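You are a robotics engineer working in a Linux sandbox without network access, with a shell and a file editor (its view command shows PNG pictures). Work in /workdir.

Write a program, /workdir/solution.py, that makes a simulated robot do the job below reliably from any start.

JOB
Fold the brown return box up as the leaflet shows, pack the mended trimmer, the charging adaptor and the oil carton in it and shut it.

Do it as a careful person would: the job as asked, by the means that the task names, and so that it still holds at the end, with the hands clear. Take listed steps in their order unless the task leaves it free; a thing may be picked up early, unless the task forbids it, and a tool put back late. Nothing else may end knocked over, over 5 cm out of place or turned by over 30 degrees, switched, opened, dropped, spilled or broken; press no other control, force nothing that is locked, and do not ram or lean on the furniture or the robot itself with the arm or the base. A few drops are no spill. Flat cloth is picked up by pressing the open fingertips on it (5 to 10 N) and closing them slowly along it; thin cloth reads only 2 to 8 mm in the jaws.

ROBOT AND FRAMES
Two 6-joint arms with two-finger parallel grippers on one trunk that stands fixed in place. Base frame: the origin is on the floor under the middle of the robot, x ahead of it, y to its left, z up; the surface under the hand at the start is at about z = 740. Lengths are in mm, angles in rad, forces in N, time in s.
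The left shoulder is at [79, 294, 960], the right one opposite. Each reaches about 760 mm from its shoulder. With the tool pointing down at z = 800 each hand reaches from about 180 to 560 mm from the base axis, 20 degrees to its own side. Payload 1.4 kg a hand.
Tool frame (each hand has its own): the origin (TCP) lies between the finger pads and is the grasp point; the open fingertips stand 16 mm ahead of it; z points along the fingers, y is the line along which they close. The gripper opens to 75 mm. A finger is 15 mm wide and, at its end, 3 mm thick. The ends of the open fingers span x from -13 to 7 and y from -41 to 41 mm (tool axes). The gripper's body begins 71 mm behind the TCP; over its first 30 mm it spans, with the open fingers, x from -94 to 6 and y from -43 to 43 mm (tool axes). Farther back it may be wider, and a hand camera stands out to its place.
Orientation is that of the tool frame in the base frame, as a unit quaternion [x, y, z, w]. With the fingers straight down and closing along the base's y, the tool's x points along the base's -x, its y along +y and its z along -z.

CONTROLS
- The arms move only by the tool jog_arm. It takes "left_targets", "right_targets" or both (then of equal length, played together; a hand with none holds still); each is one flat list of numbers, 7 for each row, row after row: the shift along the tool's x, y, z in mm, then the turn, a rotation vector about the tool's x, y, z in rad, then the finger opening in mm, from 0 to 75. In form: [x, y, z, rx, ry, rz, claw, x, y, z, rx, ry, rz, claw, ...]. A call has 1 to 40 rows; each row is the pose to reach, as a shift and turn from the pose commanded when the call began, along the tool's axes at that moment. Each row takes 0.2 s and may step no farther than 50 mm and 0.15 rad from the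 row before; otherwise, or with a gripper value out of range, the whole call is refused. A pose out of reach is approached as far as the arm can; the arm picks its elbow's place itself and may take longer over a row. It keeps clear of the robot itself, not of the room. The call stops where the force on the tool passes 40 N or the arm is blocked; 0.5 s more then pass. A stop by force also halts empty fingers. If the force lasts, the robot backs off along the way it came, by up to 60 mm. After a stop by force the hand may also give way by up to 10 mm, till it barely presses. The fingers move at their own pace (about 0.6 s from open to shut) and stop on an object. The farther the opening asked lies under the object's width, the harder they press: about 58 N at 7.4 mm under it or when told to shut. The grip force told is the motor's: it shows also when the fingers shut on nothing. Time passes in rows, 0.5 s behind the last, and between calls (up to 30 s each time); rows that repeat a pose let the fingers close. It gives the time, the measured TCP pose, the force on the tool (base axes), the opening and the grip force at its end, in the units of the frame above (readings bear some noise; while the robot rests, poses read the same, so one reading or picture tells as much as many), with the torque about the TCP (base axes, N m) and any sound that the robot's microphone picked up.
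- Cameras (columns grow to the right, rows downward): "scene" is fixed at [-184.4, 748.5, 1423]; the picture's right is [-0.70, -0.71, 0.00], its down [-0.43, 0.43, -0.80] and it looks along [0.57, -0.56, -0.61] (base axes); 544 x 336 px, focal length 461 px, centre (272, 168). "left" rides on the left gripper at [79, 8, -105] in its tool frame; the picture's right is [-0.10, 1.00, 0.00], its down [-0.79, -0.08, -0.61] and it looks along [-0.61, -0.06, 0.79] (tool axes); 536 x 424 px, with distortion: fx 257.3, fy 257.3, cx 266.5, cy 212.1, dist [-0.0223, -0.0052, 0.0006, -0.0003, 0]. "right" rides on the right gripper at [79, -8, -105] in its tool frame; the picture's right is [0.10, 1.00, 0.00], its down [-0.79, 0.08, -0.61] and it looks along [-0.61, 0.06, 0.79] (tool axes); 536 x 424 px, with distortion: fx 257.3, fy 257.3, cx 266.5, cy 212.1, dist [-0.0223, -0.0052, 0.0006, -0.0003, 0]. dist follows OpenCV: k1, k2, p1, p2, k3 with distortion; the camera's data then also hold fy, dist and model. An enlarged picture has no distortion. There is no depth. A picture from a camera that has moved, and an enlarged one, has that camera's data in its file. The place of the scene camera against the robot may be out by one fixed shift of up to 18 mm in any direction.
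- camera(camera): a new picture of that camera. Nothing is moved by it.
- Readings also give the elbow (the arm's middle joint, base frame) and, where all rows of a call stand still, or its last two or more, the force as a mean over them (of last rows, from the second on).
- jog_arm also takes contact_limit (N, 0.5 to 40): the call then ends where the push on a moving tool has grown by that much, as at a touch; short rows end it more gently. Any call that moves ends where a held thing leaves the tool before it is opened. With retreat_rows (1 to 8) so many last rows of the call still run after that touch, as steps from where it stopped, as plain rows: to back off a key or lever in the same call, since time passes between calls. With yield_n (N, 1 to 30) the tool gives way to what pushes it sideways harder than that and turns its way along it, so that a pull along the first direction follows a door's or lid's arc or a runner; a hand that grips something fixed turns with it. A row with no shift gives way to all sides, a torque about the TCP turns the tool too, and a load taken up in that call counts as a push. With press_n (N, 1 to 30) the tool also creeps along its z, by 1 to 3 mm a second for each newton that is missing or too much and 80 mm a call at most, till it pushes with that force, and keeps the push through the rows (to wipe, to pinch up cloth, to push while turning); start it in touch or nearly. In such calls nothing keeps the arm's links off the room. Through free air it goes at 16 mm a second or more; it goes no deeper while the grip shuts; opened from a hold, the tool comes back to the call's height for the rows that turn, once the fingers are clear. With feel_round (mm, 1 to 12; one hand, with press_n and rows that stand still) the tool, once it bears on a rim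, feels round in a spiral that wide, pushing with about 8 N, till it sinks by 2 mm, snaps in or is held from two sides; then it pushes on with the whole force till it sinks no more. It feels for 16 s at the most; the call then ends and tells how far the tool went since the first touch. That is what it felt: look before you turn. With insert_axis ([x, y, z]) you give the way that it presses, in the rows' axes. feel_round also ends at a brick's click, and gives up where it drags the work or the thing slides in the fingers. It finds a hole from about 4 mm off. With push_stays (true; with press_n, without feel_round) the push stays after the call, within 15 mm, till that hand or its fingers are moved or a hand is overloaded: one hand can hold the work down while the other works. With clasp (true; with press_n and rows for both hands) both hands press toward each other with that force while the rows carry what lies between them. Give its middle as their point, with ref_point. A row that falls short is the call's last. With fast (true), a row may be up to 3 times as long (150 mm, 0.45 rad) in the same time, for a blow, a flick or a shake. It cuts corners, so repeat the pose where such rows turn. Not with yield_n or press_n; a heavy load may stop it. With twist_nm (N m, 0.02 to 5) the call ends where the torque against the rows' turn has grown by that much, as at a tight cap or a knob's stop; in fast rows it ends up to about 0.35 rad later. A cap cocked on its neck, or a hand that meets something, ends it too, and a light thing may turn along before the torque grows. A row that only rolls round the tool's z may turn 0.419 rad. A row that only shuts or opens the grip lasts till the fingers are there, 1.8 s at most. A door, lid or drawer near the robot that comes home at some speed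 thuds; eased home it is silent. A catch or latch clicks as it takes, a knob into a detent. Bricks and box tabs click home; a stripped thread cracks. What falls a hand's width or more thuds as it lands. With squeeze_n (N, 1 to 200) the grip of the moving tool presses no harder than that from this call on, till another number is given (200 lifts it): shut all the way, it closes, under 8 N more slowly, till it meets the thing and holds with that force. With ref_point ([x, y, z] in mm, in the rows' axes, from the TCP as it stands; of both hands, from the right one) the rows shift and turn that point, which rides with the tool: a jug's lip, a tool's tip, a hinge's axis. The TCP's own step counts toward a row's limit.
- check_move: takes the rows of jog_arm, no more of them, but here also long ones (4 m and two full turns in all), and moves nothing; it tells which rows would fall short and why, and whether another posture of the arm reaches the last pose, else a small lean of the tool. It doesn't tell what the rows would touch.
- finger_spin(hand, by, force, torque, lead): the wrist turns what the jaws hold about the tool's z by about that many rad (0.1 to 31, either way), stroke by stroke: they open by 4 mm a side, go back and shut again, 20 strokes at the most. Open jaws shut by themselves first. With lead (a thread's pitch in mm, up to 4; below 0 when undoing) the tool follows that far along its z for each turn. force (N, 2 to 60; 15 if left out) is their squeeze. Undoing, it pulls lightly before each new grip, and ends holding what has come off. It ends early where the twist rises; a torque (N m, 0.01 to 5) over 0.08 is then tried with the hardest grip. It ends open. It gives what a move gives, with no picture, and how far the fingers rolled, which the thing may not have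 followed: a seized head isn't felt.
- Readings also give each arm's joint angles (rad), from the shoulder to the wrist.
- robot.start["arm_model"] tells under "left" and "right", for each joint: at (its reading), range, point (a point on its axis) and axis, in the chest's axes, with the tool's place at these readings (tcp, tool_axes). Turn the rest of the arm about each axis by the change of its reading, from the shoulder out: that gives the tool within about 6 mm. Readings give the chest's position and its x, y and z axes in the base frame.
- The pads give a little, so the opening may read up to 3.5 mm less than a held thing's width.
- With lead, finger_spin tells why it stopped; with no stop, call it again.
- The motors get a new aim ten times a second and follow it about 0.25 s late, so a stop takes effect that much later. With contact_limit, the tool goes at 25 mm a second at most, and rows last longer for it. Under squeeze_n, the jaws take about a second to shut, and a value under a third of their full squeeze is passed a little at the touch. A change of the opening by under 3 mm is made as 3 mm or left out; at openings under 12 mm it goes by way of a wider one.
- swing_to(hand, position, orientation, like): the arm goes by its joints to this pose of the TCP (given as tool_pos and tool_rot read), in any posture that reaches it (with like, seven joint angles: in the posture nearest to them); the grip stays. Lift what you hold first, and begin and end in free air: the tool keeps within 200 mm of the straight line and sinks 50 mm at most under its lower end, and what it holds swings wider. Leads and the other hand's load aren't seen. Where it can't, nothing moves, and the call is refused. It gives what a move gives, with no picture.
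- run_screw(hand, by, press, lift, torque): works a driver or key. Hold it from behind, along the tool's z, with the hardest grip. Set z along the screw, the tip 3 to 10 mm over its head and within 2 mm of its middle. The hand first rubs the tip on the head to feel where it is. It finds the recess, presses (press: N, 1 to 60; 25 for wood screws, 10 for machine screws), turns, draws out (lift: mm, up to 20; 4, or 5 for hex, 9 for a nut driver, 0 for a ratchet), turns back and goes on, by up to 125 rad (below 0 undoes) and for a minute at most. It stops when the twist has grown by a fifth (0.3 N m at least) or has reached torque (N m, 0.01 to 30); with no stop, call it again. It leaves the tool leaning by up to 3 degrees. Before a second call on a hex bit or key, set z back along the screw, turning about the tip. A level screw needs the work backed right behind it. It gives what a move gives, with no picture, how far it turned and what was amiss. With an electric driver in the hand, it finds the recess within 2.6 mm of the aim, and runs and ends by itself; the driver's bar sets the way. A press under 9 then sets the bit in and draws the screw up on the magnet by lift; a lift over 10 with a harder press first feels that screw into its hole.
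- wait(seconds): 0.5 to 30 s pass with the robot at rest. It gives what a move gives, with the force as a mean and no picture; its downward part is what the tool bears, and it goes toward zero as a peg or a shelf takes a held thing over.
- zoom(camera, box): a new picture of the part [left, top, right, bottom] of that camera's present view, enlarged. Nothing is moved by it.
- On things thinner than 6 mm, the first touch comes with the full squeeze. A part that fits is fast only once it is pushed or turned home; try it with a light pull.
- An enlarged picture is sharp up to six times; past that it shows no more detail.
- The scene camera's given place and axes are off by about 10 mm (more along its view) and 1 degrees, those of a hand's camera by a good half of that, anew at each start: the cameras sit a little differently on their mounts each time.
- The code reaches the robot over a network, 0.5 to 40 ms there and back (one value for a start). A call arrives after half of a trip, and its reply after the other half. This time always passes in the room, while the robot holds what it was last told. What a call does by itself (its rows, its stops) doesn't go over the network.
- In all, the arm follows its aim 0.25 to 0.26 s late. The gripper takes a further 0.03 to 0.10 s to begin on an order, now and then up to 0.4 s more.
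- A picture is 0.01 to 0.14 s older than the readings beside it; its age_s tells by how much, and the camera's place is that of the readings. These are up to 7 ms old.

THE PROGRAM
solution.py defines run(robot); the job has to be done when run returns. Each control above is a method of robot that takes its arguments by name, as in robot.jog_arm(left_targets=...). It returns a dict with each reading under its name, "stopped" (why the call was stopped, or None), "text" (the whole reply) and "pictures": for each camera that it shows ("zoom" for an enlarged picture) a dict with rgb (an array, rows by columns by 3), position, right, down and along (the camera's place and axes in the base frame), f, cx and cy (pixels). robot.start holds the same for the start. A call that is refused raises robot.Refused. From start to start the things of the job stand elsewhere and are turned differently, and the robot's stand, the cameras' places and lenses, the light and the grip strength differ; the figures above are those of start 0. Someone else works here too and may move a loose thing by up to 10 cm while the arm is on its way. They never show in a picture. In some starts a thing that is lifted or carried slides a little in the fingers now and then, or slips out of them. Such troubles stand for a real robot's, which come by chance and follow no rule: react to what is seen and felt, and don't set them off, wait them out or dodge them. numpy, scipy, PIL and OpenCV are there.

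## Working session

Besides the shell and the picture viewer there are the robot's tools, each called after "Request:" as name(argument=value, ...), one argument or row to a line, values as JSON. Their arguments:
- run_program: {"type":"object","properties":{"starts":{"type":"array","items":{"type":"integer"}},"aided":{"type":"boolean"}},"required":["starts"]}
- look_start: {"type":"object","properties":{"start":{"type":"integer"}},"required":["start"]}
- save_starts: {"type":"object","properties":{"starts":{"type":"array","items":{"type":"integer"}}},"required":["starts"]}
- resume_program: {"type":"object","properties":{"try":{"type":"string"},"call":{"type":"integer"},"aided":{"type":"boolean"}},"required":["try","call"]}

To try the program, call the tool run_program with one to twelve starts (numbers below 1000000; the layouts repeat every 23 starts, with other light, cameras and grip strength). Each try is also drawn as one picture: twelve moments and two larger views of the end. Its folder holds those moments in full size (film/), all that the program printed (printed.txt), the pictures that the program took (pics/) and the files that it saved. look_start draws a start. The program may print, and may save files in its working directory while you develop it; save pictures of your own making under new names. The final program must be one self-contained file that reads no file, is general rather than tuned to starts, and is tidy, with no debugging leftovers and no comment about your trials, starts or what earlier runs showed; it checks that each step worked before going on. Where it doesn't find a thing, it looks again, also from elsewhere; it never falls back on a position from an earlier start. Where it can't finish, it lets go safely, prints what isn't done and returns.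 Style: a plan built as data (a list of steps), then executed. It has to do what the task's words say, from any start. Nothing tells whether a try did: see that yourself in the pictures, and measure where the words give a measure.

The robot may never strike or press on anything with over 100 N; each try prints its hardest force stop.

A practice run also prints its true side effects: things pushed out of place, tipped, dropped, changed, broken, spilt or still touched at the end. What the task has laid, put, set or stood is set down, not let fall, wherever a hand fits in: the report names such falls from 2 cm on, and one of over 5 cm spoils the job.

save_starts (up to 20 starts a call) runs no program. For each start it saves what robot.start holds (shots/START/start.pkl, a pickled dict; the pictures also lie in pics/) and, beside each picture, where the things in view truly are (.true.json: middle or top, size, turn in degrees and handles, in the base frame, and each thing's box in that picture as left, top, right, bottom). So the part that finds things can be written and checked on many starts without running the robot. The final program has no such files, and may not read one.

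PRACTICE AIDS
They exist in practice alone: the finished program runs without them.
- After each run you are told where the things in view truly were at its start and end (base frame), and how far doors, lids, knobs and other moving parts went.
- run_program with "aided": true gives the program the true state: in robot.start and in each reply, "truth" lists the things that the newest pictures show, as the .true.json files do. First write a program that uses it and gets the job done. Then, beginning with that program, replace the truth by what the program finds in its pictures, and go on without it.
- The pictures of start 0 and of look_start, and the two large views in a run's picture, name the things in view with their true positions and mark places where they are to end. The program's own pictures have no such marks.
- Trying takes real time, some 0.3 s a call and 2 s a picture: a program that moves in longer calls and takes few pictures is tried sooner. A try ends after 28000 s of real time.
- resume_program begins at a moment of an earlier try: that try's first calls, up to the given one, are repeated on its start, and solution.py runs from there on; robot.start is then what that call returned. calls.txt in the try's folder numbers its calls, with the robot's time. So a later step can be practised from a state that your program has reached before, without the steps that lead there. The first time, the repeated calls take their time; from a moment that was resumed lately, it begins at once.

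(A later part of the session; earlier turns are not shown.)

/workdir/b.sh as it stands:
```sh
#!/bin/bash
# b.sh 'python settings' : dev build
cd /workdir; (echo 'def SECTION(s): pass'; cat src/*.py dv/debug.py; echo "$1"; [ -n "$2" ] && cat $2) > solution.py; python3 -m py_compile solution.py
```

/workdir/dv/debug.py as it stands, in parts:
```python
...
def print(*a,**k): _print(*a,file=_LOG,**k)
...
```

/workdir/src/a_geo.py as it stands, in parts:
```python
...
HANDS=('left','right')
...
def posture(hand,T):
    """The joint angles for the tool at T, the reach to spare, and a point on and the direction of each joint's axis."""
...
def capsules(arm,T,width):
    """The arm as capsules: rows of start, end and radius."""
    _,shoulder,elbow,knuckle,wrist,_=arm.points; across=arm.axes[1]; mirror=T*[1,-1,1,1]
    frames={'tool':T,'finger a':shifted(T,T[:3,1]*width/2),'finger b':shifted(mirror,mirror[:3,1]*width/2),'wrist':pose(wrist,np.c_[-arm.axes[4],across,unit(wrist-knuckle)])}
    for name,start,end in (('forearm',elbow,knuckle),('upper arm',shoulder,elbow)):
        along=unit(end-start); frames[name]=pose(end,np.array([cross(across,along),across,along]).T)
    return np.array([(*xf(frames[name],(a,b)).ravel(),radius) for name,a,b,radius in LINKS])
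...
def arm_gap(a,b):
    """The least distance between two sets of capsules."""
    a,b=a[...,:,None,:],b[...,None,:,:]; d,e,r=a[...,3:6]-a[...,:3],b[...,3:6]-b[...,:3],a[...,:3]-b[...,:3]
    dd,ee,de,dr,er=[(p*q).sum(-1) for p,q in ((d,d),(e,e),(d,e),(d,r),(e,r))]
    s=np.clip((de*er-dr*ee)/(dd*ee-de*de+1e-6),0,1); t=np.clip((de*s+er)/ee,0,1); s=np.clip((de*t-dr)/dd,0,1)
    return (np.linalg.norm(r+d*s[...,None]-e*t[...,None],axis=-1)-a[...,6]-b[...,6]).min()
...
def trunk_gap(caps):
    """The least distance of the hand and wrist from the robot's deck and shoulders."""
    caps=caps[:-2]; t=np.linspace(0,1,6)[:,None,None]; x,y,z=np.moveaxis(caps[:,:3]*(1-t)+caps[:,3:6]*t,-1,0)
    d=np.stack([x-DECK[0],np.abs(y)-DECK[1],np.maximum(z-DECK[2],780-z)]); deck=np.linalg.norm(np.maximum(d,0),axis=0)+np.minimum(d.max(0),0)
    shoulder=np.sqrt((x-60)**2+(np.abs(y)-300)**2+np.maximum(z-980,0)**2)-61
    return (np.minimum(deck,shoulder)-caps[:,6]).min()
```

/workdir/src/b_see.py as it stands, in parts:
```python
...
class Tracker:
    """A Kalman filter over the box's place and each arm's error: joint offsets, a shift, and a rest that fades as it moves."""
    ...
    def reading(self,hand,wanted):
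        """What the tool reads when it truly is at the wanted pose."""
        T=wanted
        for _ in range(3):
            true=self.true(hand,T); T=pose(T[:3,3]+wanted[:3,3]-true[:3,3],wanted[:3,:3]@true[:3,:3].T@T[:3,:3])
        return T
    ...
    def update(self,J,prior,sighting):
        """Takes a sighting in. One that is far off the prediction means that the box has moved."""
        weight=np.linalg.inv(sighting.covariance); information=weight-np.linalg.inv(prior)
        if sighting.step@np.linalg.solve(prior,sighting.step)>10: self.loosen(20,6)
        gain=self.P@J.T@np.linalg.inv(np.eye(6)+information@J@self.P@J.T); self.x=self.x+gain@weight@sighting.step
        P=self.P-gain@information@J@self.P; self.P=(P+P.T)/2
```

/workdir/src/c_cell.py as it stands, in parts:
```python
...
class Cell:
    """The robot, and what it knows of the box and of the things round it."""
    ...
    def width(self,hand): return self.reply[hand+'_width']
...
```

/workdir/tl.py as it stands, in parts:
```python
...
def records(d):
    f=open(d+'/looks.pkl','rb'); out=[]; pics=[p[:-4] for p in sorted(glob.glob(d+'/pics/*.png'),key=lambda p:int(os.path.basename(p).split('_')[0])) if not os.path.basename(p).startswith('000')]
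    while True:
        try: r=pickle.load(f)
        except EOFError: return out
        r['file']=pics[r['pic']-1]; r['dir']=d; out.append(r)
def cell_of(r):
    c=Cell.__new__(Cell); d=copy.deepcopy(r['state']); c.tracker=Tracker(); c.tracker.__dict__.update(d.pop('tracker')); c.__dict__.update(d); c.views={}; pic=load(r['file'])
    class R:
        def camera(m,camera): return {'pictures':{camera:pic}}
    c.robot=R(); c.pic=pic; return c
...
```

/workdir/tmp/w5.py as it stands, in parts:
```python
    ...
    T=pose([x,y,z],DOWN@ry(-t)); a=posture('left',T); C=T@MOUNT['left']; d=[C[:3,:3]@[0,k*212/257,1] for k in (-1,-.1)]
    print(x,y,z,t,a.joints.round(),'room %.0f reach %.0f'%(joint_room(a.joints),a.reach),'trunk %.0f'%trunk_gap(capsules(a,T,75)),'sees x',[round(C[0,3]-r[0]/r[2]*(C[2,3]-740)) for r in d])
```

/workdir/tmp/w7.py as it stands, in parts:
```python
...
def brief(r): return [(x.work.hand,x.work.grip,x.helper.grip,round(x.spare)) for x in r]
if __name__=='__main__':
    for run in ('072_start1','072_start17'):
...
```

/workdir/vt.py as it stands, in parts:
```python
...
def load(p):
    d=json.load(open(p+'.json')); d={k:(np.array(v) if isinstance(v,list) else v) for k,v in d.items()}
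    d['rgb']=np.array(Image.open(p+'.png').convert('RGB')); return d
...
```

View /workdir/tmp/i.png

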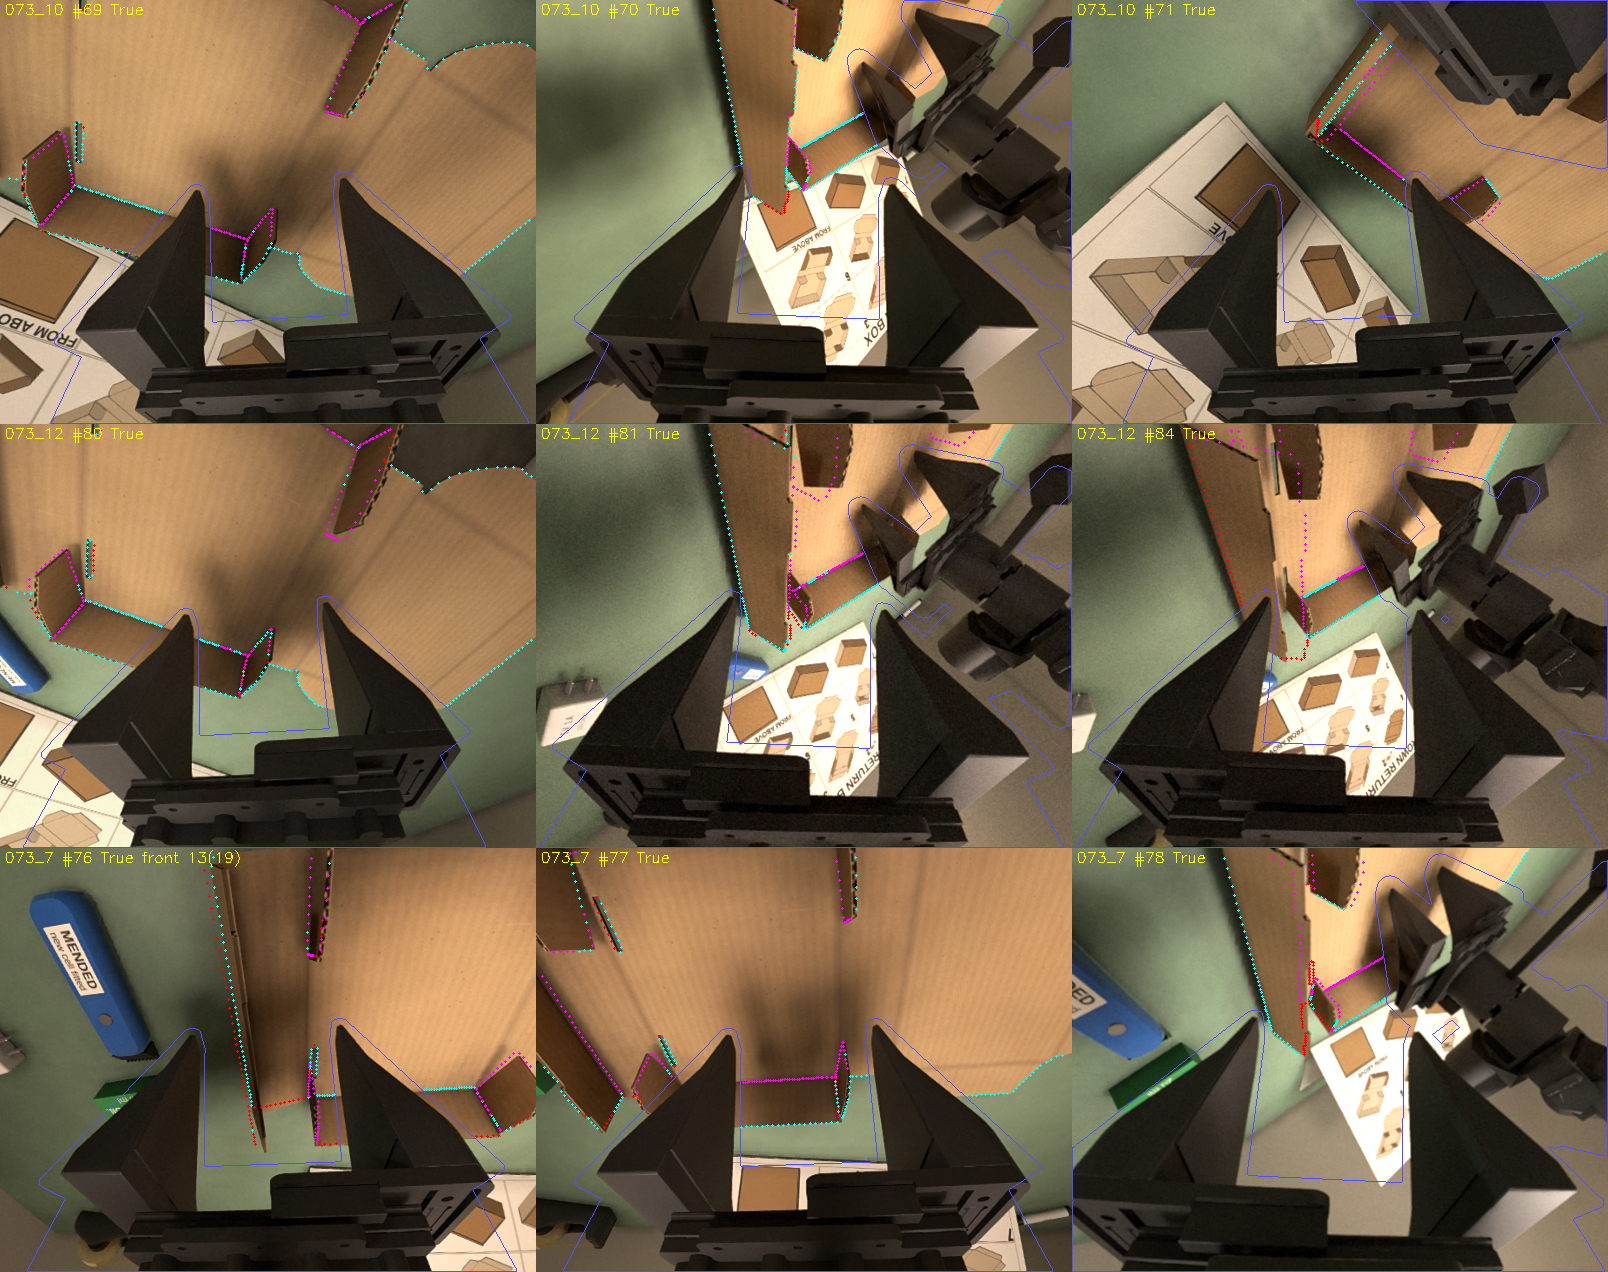

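```bash
cd /workdir; ls runs | tr '\n' ' '; for d in runs/06[0-9]_* runs/07*; do if [ -f $d/log.txt ] && grep -q "fold the front wall up" $d/log.txt; then echo "== $d"; awk '/MARK [0-9]+ .*crease the front wall/{p=1} /MARK [0-9]+ .*(far wing|end)/{if(p){print; getline; print}; p=0} p' $d/log.txt | grep -v "^   drew\|^    >" | cut -c1-150 | head -14; fi; done 2>/dev/null | cut -c1-140 | head -150
```

```text
003_start0 004_start4 005_start4 006_start4 007_start4 008_start1 009_start1 010_start1 011_start1 012_start4 013_start3 013_start9 014_start4 015_start4 016_start9 017_start1 018_start1 019_start9 020_start1 021_start1 022_start3 023_start3 024_start3 025_start3 026_start3 027_start3 028_start9 029_start9 030_start9 031_start9 032_start13 033_start13 034_start13 035_start13 036_start13 037_start13 038_start13 039_start13 040_start13 041_start13 042_start13 043_start13 044_start13 045_start13 046_start13 047_start13 048_start13 049_start13 050_start13 051_start13 052_start13 053_start13 054_start13 055_start13 056_start13 057_start13 058_start13 059_start13 060_start13 061_start13 062_start13 063_start13 064_start0 064_start10 064_start11 064_start12 064_start14 064_start15 064_start16 064_start19 064_start2 064_start20 064_start7 064_start8 065_start0 065_start13 065_start19 065_start8 066_start13 067_start13 068_start13 069_start13 070_start10 070_start12 070_start16 070_start2 071_start11 071_start14 071_start19 071_start20 072_start1 072_start10 072_start17 072_start7 073_start10 073_start12 073_start2 073_start7 == runs/065_start0
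== runs/065_start13
== runs/065_start19
== runs/065_start8
== runs/066_start13
MARK 7 554.5 crease the front wall [28s]
  plan [413.  76.  -4.] l[-15,-1,0,44|-]5
  #4 __init__ l front 1  84/0.70 84/0.70 24/0.12 167/0.64
  #5 land l  105/0.60 98/0.59 94/0.38
  #6 roll_up l front 21 
MARK 8 590.8 fold the front wall up and over the ears [58s]
File "solution.py", line 1253, in slide
    def slide(c,goal): a=place_of(c.box()); _slide(c,goal); print('  slid',a,'>',place_of(goal),place_of(c.box()))
                                            ~~~~~~^^^^^^^^
  File "solution.py", line 713, in slide
    stop=partway(start,end,part); plan=attempt(plan_slide,cell,stop,both) if both or can_slide(cell,stop,10) else None
                                       ~~~~~~~^^^^^^^^^^^^^^^^^^^^^^^^^^^
  File "solution.py", line 729, in attempt
    try: return plan(*arguments)
== runs/067_start13
MARK 7 556.7 crease the front wall [44s]
  plan [413.  76.  -4.] l[-15,-1,0,44|-]5
  #4 __init__ l front 1 
  #5 land l  134/0.60 134/0.60 77/0.31
  #6 roll_up l front 21 
MARK 8 592.4 fold the front wall up and over the ears [82s]
  slid [412.  76.  -3.] > [400. 150.   7.] [397. 146.   5.]
  plan [397. 146.   5.] r[-55,1,24|(0,60),30,0]9 r[-55,1,24|80,45,0]10
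  STOP lock_front_wall t678 stopped in row 2 (right hand): the force on the tool passed its limit at 40
  #54 lock_front_wall l BOXERR [17.  1.  1.] inner!124/74 front!90/109 near!88/62 far!88/62 41/0.45 63/0.60 64/0.61
  #66 lock_front_wall l BOXERR [11.  6. -0.] front 67(71)  72/0.61 72/0.61 79/0.63 81/0.62
Trouble while trying to fold the front wall up and over the ears: the tabs have not clicked home.
  plan [413. 151.   6.] r[-55,1,34|(0,60),0,0]8 r[-55,1,34|80,75,0]10
  #68 lock_front_wall l  98/0.33 153/0.52 123/0.42
== runs/068_start13
MARK 7 553.9 crease the front wall [33s]
  plan [413.  76.  -4.] l[-15,-1,0,44|-]5
  #4 __init__ l front 1 
  #5 land l  100/0.59 116/0.58 77/0.32
  #6 roll_up l front 21 
MARK 8 588.5 fold the front wall up and over the ears [65s]
  slid [412.  75.  -3.] > [400. 150.   7.] [397. 145.   6.]
  plan [397. 145.   6.] r[-55,1,24|(0,60),30,0]10 r[-55,1,24|80,45,0]11
nd)
           ~~~~~~~~~^^^^^^^^^^^^^^^^^^^^^^^^^^^^^^^^^^^^^^^^^^^^^^^^^^^^^^^^^^^^^^^^^^^^^^^^^^^^^^^^^
  File "solution.py", line 472, in move
    def move(self,hand,*ways,**options): return self.play({hand:[(self.command(hand,way),way.width) for way in ways]},**options)
                                                ~~~~~~~~~^^^^^^^^^^^^^^^^^^^^^^^^^^^^^^^^^^^^^^^^^^^^^^^^^^^^^^^^^^^^^^^^^^^^^^^
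  File "solution.py", line 1252, in play
== runs/069_start13
MARK 7 556.7 crease the front wall [42s]
  plan [413.  76.  -4.] l[-15,-1,0,44|-]6
  #4 __init__ l front 1 
  #5 land l  106/0.58 102/0.59 88/0.37
  #6 roll_up l front 19  87/0.69 90/0.65 67/0.24 169/0.74
MARK 8 592.3 fold the front wall up and over the ears [77s]
  slid [412.  75.  -3.] > [400. 150.   7.] [395. 145.   5.]
  plan [395. 145.   5.] r[-55,1,24|(0,60),30,0]9 r[-55,1,24|80,45,0]12
  STOP lock_front_wall t714 stopped in row 5 (left hand): the arm was blocked (hand on something outsid
  #69 lock_front_wall l FAILED  47/0.35 53/0.41 61/0.31
  #70 lock_front_wall l front 56(52) inner!100/84 top!10/29 206/0.56 208/0.57 209/0.57 183/0.54 253/0.56
Trouble while trying to fold the front wall up and over the ears: the tabs have not clicked home.
  plan [392. 137.   5.] r[-55,1,24|(0,60),30,0]7 r[-55,1,24|80,45,0]11
  NOTE lock_front_wall t825  heard: click, click
== runs/072_start1
MARK 7 548.7 crease the front wall [563s]
  plan [401. 144.   4.] l[-15,-1,0,44|-]13
  #52 __init__ l front 5(1)  67/0.69 69/0.69 69/0.69 131/0.61
  #53 land l  97/0.49 94/0.49 106/0.53
  #54 roll_up l front 19(17)  75/0.62 79/0.64 79/0.64 118/0.52
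MARK 8 584.0 fold the front wall up and over the ears [599s]
  plan [398. 146.   4.] r[-55,1,24|(0,60),30,0]8 r[-55,1,24|80,45,0]9
  NOTE lock_front_wall t670  heard: click, click
  #58 lock_front_wall l front 84(90)BAD 
MARK 9 679.8 fold the far wing up [713s]
  plan [391. 144.   5.] l[225,1,0,44|-]17
== runs/072_start10
MARK 7 596.0 crease the front wall [611s]
  plan [398. 148.   7.] l[-15,-1,0,44|-]13
  #61 __init__ l front -1(1)  76/0.67 77/0.68 72/0.19 167/0.69
  #63 roll_up l front 22(19)  75/0.64 78/0.67 61/0.23 157/0.73
MARK 8 629.3 fold the front wall up and over the ears [645s]
  plan [396. 150.   7.] r[-55,1,24|(0,60),30,0]11 r[-55,1,24|80,45,0]11
  #65 lock_front_wall r  112/0.61 115/0.63 117/0.64
  NOTE lock_front_wall t711  heard: click, click
  #67 lock_front_wall l front 88 
MARK 9 719.8 fold the far wing up [750s]
  plan [398. 149.   7.] l[225,1,0,44|-]17
== runs/072_start17
MARK 7 639.1 crease the front wall [659s]
  plan [401. 147.   7.] l[-15,-1,0,44|-]14
  #65 __init__ l front 1  89/0.66 90/0.67 90/0.67 191/0.68
  #66 land l  129/0.60 129/0.60 130/0.60
  #67 roll_up l front 24(19)  95/0.56 90/0.53 94/0.56 168/0.66
MARK 8 670.3 fold the front wall up and over the ears [691s]
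  plan [399. 147.   7.] r[-55,1,24|(0,60),30,0]11 r[-55,1,24|80,45,0]6
  STOP lock_front_wall t754 stopped in row 5 (left hand): the arm was blocked; the commanded pose is no heard: click, click
  #71 lock_front_wall l front 93(90) 
MARK 9 760.2 fold the far wing up [806s]
  plan [385. 120.   9.] l[225,1,0,44|-]17
== runs/073_start10
MARK 7 705.0 crease the front wall [644s]
  plan [383. 147.   6.] l[-15,-1,0,44|-]13
  #68 roll_up l front 20  71/0.62 71/0.59 58/0.18 161/0.76
MARK 8 740.6 fold the front wall up and over the ears [677s]
  plan [381. 149.   6.] r[-45,1,24|(0,60),30,0]7 r[-45,1,24|80,45,0]7
  #71 lock_front_wall l BOXERR [-1. 14. -0.] 
  STOP travel t821  left hand out of reach, approached as far as the arm can: row 2 (row 2: the arm would meet
Trouble while trying to fold the front wall up and over the ears: an arm was stopped on its way.
  STOP travel t824  left hand out of reach, approached as far as the arm can: row 1 (row 1: the arm would meet
  #72 attempt l BOXERR [-1. 18. -0.] inner!100/82 top!10/30
  plan [371. 139.   7.] r[-35,1,24|(0,45),30,0]6 r[-35,1,24|80,45,0]2
  STOP travel t826  left hand out of reach, approached as far as the arm can: row 1 (row 1: the arm would meet
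Trouble while trying to fold the front wall up and over the ears: an arm was stopped on its way.
  STOP travel t828  left hand out of reach, approached as far as the arm can: row 1 (row 1: the arm would meet
== runs/073_start12
MARK 7 724.1 crease the front wall [715s]
  plan [380. 156.   6.] l[-15,-1,0,44|-]14
  #78 land l  132/0.61 131/0.60 131/0.60
  #79 roll_up l front 22(18)  91/0.57 89/0.56 87/0.55 169/0.67
MARK 8 760.0 fold the front wall up and over the ears [749s]
  plan [378. 156.   6.] r[-45,1,24|(0,60),30,0]5 r[-45,1,24|80,45,0]7
  STOP follow t775 stopped in row 2 (right hand): the force on the tool passed its limit at 40
Trouble while trying to fold the front wall up and over the ears: the right hand is blocked.
  plan [377. 157.   6.] r[-55,1,18|(0,60),30,0]8 r[-55,1,18|80,60,0]4
  #84 lock_front_wall r BOXERR [ -7. -21.   0.]  49/0.42 45/0.40 92/0.67
Trouble while trying to fold the front wall up and over the ears: the inner wall does not roll down.
  #85 attempt l  37/0.12 29/0.13 240/0.63
  #86 slide r inner!88/68
  #88 slide r BOXERR [ -5. -11.  -0.] 
== runs/073_start7
MARK 7 739.1 crease the front wall [704s]
  plan [406. 163.   6.] l[-15,-1,0,44|-]14
  #74 __init__ l  117/0.59 117/0.59 117/0.59
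  #75 land l  110/0.58 111/0.59 110/0.58
  #76 roll_up l front 13(19)BAD  55/0.56 57/0.58 61/0.60 98/0.42
MARK 8 777.4 fold the front wall up and over the ears [737s]
  plan [403. 165.   6.] r[-55,1,29|(0,60),0,0]5 r[-55,1,29|80,45,0]13
  #77 lock_front_wall l  126/0.61 125/0.61 125/0.61
  #78 lock_front_wall r  92/0.52 92/0.51 93/0.52
Trouble while trying to fold the front wall up and over the ears: the inner wall does not give.
  plan [399. 193.   2.] r[-55,1,24|(0,60),0,0]6 r[-55,1,24|80,45,0]11
  #80 lock_front_wall l  159/0.53 159/0.53 159/0.53
  #82 lock_front_wall l  70/0.71 70/0.71 71/0.71
  NOTE lock_front_wall t913  heard: click, click
```

```bash
cd /workdir; for d in runs/03[2-9]_* runs/04* runs/05* runs/06[0-3]_* runs/06[5-9]_start13; do echo "$(basename $d) $(stat -c %y $d/calls.txt | cut -c9-19) first:$(grep -m1 -o 'MARK [0-9a-z]* [0-9.]*' $d/log.txt 2>/dev/null) last:$(tail -1 $d/calls.txt) $(grep -m1 -i resum $d/calls.txt $d/printed.txt | cut -c1-80)"; done; cat r.sh; ls runs/073_start12; head -5 runs/069_start13/calls.txt
```

```text
032_start13 01 00:00:00 first:MARK far 192.4 last:300 471.3 s wait 
033_start13 01 00:00:00 first:MARK far 207.1 last:413 780.6 s wait 
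034_start13 01 00:00:00 first: last:291 444.6 s camera 
035_start13 01 00:00:00 first: last:376 592.9 s camera 
036_start13 01 00:00:00 first:MARK ears 541.1 last:445 678.5 s wait 
037_start13 01 00:00:00 first:MARK lifted 566.0 last:427 630.6 s wait 
038_start13 01 00:00:00 first:MARK hem 614.8 last:461 666.0 s wait 
039_start13 01 00:00:00 first:MARK hem 619.8 last:488 687.7 s wait 
040_start13 01 00:00:00 first:MARK pinched 725.6 last:545 739.0 s wait 
041_start13 01 00:00:00 first:MARK rim 787.6 last:598 787.6 s wait 
042_start13 01 00:00:00 first:MARK lifted 601.0 last:430 648.7 s wait 
043_start13 01 00:00:00 first:MARK far 86.2 last:180 175.3 s wait 
044_start13 01 00:00:00 first: last:68 117.5 s camera 
045_start13 01 00:00:00 first:MARK far 202.2 last:228 414.4 s wait 
046_start13 01 00:00:00 first: last:541 740.6 s wait 
047_start13 01 00:00:00 first:MARK pinched 737.9 last:571 770.3 s wait 
048_start13 01 00:00:00 first:MARK flap 923.8 last:839 1185.9 s wait 
049_start13 01 00:00:00 first: last:712 906.1 s camera 
050_start13 01 00:00:00 first:MARK nearwing 1093.5 last:939 1384.4 s wait 
051_start13 01 00:00:00 first: last:659 850.6 s camera 
052_start13 01 00:00:00 first:MARK nearwing 940.9 last:843 1242.7 s wait 
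053_start13 01 00:00:00 first:MARK packed 1325.2 last:927 1356.3 s wait 
054_start13 01 00:00:00 first:MARK lifted 1358.7 last:969 1410.2 s camera 
055_start13 01 00:00:00 first:MARK lifted 1354.3 last:971 1413.2 s camera 
056_start13 01 00:00:00 first:MARK lifted 1356.5 last:975 1416.3 s camera 
057_start13 01 00:00:00 first:MARK lifted 1359.4 last:969 1409.0 s camera 
058_start13 01 00:00:00 first: last:970 1553.8 s camera 
059_start13 01 00:00:00 first:MARK rolled 1169.9 last:864 1230.4 s wait 
060_start13 01 00:00:00 first:MARK creased 1233.7 last:887 1290.8 s wait 
061_start13 01 00:00:00 first:MARK ajar 1294.8 last:892 1294.8 s wait 
062_start13 01 00:00:00 first:MARK wings 1293.5 last:974 1412.1 s camera 
063_start13 01 00:00:00 first:MARK ajar 1358.8 last:967 1424.2 s camera 
065_start13 01 00:00:00 first:MARK 0 1.1 last:413 708.0 s jog_arm 
066_start13 01 00:00:00 first:MARK 6 521.0 last:326 590.8 s wait 
067_start13 01 00:00:00 first:MARK 6 521.0 last:656 869.7 s jog_arm 
068_start13 01 00:00:00 first:MARK 6 521.0 last:414 667.0 s jog_arm 
069_start13 01 00:00:00 first:MARK 6 521.0 last:962 1468.6 s jog_arm 
#!/bin/bash
# r.sh 'settings' RUN:MARK[:FIRST] ... : build with saved states
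cd /workdir; s="$1"; shift
python3 - "$@" <<'P'
import sys,glob,re
S={}
for a in sys.argv[1:]:
    run,mark,*first=a.split(':'); d=glob.glob('runs/'+run.replace('_','_start'))[0]; t=float(re.search(r'MARK %s ([\d.]+)'%mark,open(d+'/log.txt').read()).group(1))
    S[t]=(int((first or [mark])[0]),open(f'{d}/state_{mark}.pkl','rb').read() if len(first)<2 else eval(first[1]))
    print(d,[l.split()[:2] for l in open(d+'/calls.txt') if l.split()[-1]=='wait' and t-.75<float(l.split()[1])<t+.2])
open('dv/_state.py','w').write('STATES='+repr(S)+'\n')
P
./b.sh "$s" dv/_state.py
calls.txt
film
film.png
log.txt
looks.pkl
pics
printed.txt
solution.py
state_0.pkl
state_1.pkl
state_17.pkl
state_2.pkl
state_3.pkl
state_4.pkl
state_5.pkl
state_6.pkl
state_7.pkl
state_8.pkl
1 1.1 s wait
2 4.8 s jog_arm
3 4.8 s camera
4 5.4 s camera
5 7.8 s jog_arm
```

```bash
cd /workdir; cat tmp/w7.py | head -20; cat > tmp/w9.py <<'E'
import sys; sys.path.insert(0,'.')
from tl import *
def state(run,mark):
    c=Cell.__new__(Cell); d=pickle.load(open('runs/%s/state_%s.pkl'%(run.replace('_','_start'),mark),'rb')); c.tracker=Tracker(); c.tracker.__dict__.update(d.pop('tracker')); c.__dict__.update(d); c.views={}; return c
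def show(c):
    caps={}
    for h in HANDS:
        T=c.reading(h); p=posture(h,T); caps[h]=capsules(p,T,c.width(h)); print(h,T[:3,3],'z',T[:3,2]*100,'x',T[:3,0]*100,'joints',p.joints,np.degrees(c.reply[h+'_joint angles']),'trunk %.0f'%trunk_gap(caps[h]),'cmd',c.commanded[h][:3,3])
    print('gap',arm_gap(*caps.values()),c.reply.get('stopped'))
if __name__=='__main__':
    show(state('073_10',17))
    for run,ps in (('073_10',(71,72,73,74,75)),('073_7',(150,151,152)),('073_12',(91,92,93,96))):
        R={r['pic']:r for r in records('runs/'+run.replace('_','_start')) if 'hand' in r}
        for p in ps: print(run,p); show(cell_of(R[p]))
E
python3 tmp/w9.py; cat runs/073_start10/printed.txt | tail -5
```

```text
import sys; sys.path.insert(0,'.')
from tl import *
def state(run,m):
    c=Cell.__new__(Cell); d=pickle.load(open(f'runs/{run}/state_{m}.pkl','rb')); c.tracker=Tracker(); c.tracker.__dict__.update(d.pop('tracker')); c.__dict__.update(d); c.views={}; return c
def brief(r): return [(x.work.hand,x.work.grip,x.helper.grip,round(x.spare)) for x in r]
if __name__=='__main__':
    for run in ('072_start1','072_start17'):
        c=state(run,15); t=time.time(); print(place_of(c.box()),brief([plan_lift(c),*plan_lid(c)]),time.time()-t,place_of(c.packed['adaptor']))
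    c=state('072_start10',12); print(place_of(c.items['oil carton']),c.table_edge)
    class Got(Exception): pass
    import tl
    def fake(cell,name,choice,h):
        print(choice.work.hand,choice.work.grip[1:],choice.spare,place_of(cell.box()@choice.work.grip[0]))
        for w in choice.work.ways:
            T=cell.box()@w.T; a=posture('right',T); caps=capsules(a,T,75); print(T[:3,3],a.joints,'trunk',trunk_gap(caps),[round(trunk_gap(np.array([k,k,k]))) for k in caps])
        raise Got
    tl.carry=fake
    try: set_aside(c,'oil carton')
    except Got: pass
left [456.2 164.9 903.7] z [   1.     0.2 -100. ] x [-65.6 -75.5  -0.8] joints [-13.6  38.3  70.6  70.5  90.3 -62.6] [13.6 38.3  0.  70.7 70.4 90.3 62.7] trunk 251 cmd [456.2 164.9 903.6]
right [330.   61.3 861.1] z [ 41.7   7.1 -90.6] x [-90.8  -1.7 -41.9] joints [55.5 32.8 89.7 39.4 72.4 50.8] [ 55.5  32.9   0.   89.7  39.4 107.7  50.8] trunk 50 cmd [330.   61.3 861. ]
gap 21.347657631599667 None
073_10 71
left [471.3  78.2 875.9] z [  -0.1    1.3 -100. ] x [-64.1 -76.8  -0.9] joints [-23.4  51.8  53.6  75.   90.6 -73.5] [23.4 51.8  0.  53.5 75.1 90.6 73.5] trunk 260 cmd [470.2  76.8 875.7]
right [331.8  53.7 779.8] z [ 38.4   1.6 -92.3] x [-92.3  -1.7 -38.4] joints [54.8 42.4 93.1 30.2 72.3 51.4] [ 54.8  42.4   0.   93.2  30.1 107.7  51.3] trunk 24 cmd [331.6  47.1 782.3]
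gap 38.54900673371671 None
073_10 72
left [456.5 163.9 903.6] z [   1.3    0.1 -100. ] x [-65.6 -75.5  -0.9] joints [-13.7  38.3  70.7  70.3  90.2 -62.7] [13.7 38.3  0.  70.7 70.4 90.3 62.8] trunk 251 cmd [456.5 163.9 903.6]
right [330.2  61.3 860.1] z [ 41.7   7.1 -90.6] x [-90.8  -1.5 -41.9] joints [55.5 32.9 89.8 39.3 72.3 50.9] [ 55.5  32.9   0.   89.8  39.2 107.7  50.8] trunk 49 cmd [330.2  61.3 860.1]
gap 21.174829886657648 None
073_10 73
left [456.2 164.2 903.3] z [   1.     0.2 -100. ] x [-65.6 -75.5  -0.8] joints [-13.7  38.4  70.7  70.5  90.3 -62.7] [13.7 38.3  0.  70.7 70.4 90.3 62.8] trunk 251 cmd [456.2 164.2 903.3]
right [329.9  61.2 860.6] z [ 41.7   7.1 -90.6] x [-90.8  -1.7 -41.9] joints [55.5 32.8 89.8 39.3 72.4 50.8] [ 55.5  32.9   0.   89.8  39.4 107.7  50.8] trunk 49 cmd [329.9  61.2 860.6]
gap 21.62062325821674 None
073_10 74
left [456.3 164.7 903.5] z [   1.     0.2 -100. ] x [-65.6 -75.5  -0.8] joints [-13.6  38.3  70.6  70.5  90.3 -62.6] [13.6 38.3  0.  70.7 70.4 90.3 62.8] trunk 251 cmd [456.3 164.7 903.5]
right [330.   61.2 860.9] z [ 41.7   7.1 -90.6] x [-90.8  -1.7 -41.9] joints [55.5 32.8 89.8 39.4 72.4 50.8] [ 55.5  32.9   0.   89.7  39.4 107.7  50.8] trunk 50 cmd [330.   61.2 860.9]
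gap 21.463141434687664 None
073_10 75
left [456.2 164.9 903.6] z [   1.     0.2 -100. ] x [-65.6 -75.5  -0.8] joints [-13.6  38.3  70.7  70.5  90.3 -62.6] [13.6 38.3  0.  70.7 70.4 90.3 62.7] trunk 251 cmd [456.2 164.9 903.6]
right [330.   61.3 861. ] z [ 41.7   7.1 -90.6] x [-90.8  -1.7 -41.9] joints [55.5 32.8 89.7 39.4 72.4 50.8] [ 55.5  32.9   0.   89.7  39.4 107.7  50.8] trunk 50 cmd [330.   61.3 861. ]
gap 21.347657631599667 None
073_7 150
left [483.8 371.9 826.7] z [ 14.6   2.7 -98.9] x [  5.8 -99.8  -1.8] joints [ 15.7  35.7  93.8  42.1  89.2 -77.6] [-15.6  35.7   0.   93.9  41.9  89.2  77.7] trunk 244 cmd [484.2 371.7 826.2]
right [326.1 154.6 883.2] z [  4.    7.5 -99.6] x [99.7 -6.7  3.5] joints [  64.2   55.    46.6   73.5   89.8 -112.1] [  64.2   54.9    0.    46.7   73.5   90.2 -112.1] trunk 68 cmd [324.5 155.  879.3]
gap 98.75427670051198 None
073_7 151
left [484.  372.7 826.7] z [ 14.7   2.6 -98.9] x [  6.1 -99.8  -1.7] joints [ 15.8  35.7  93.7  42.   89.1 -77.7] [-15.8  35.6   0.   93.8  41.9  89.2  77.7] trunk 244 cmd [484.2 371.7 826.2]
right [321.1 157.2 792.6] z [  0.4   6.8 -99.8] x [99.8 -6.4 -0. ] joints [  64.2   59.9   57.6   58.9   91.5 -112. ] [  64.3   59.9    0.    57.7   58.9   88.6 -112. ] trunk 53 cmd [300.2 126.7 745.5]
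gap 118.91411010562729 None
073_7 152
left [287.9 391.4 928.5] z [   0.6    0.3 -100. ] x [-95.1 -30.8  -0.6] joints [ 21.2   4.7 111.5  63.5  90.    3.3] [-21.2   4.7   0.  111.5  63.5  90.1  -3.2] trunk 100 cmd [287.8 395.3 930.5]
right [ 290.  -297.9  938.9] z [ -1.4  -9.7 -99.5] x [-99.7   7.6   0.6] joints [  3.1   2.1 112.1  66.9  84.5   7.5] [  3.    2.1   0.  112.   66.9  95.5   7.4] trunk 96 cmd [ 294.6 -290.8  934.2]
gap 512.1627900756229 None
073_12 91
left [486.6  61.2 878.3] z [ -2.8  -2.8 -99.9] x [-56.7 -82.3   3.9] joints [-23.4  59.3  39.5  82.1  87.9 -78.9] [23.4 59.3  0.  39.5 82.1 87.8 78.9] trunk 273 cmd [485.7  59.9 876.4]
right [343.2  95.3 792.2] z [ 41.4  27.4 -86.8] x [-89.8  -3.3 -43.9] joints [54.1 39.9 97.9 14.  79.9 46. ] [ 54.2  39.9   0.   97.9  14.  100.1  46.1] trunk 34 cmd [343.2  96.9 792.3]
gap 39.9305049321626 None
073_12 92
left [360.9 168.6 914.9] z [ -2.7  -3.1 -99.9] x [-98.3 -18.3   3.2] joints [-18.7  22.7  92.4  65.8  87.8 -29.3] [18.7 22.7  0.  92.4 65.8 87.8 29.2] trunk 186 cmd [361.5 165.9 915.4]
right [342.7  55.  862.2] z [ 41.2  14.2 -90. ] x [-90.2  -7.1 -42.5] joints [52.8 30.9 93.1 34.  76.  44.2] [ 52.9  30.8   0.   93.2  33.9 104.1  44.2] trunk 57 cmd [344.8  52.7 865.4]
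gap -4.93938278933679 None
073_12 93
left [298.2 392.7 929.4] z [  0.1  -4.  -99.9] x [-94.4 -32.9   1.3] joints [ 22.2   7.9 107.9  65.1  87.8   3. ] [-22.2   7.9   0.  107.9  65.1  87.8  -3. ] trunk 113 cmd [294.5 393.2 929.8]
right [ 303.  -292.5  928.3] z [  7.2   5.2 -99.6] x [-99.7   0.2  -7.2] joints [ -0.3   0.6 115.3  60.   93.   -0.1] [ -0.3   0.7   0.  115.2  60.   87.   -0.1] trunk 87 cmd [ 301.5 -292.6  930.5]
gap 513.6355230654135 None
073_12 96
left [299.6 392.9 929.8] z [  0.3  -4.2 -99.9] x [-94.5 -32.7   1.1] joints [ 22.2   8.1 107.6  65.1  87.7   3.1] [-22.2   8.1   0.  107.5  65.1  87.7  -3. ] trunk 114 cmd [295.3 393.4 929.6]
right [ 304.  -294.3  928. ] z [  3.2   2.2 -99.9] x [-99.9  -2.   -3.2] joints [  0.6   3.  113.1  62.   91.3  -0.5] [  0.6   3.1   0.  113.1  62.1  88.8  -0.6] trunk 94 cmd [ 301.  -292.5  930.7]
gap 513.3426169358888 None
```

View /workdir/runs/073_start10/film.png

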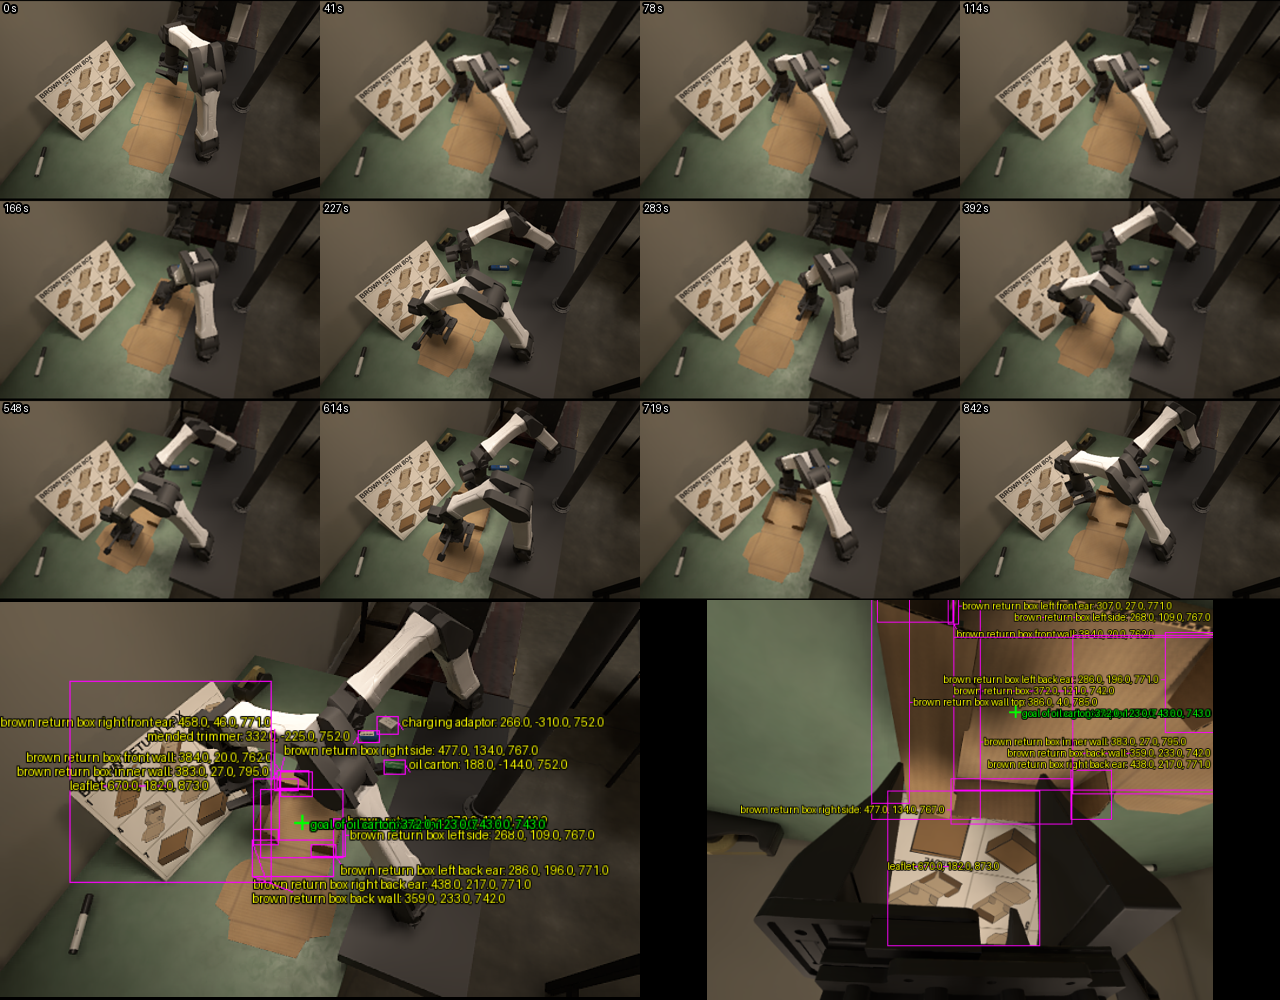

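```bash
cd /workdir; python3 tl.py 073_7:129,137,139,140,144,148,150,151,156
```

```text
(no output)
```

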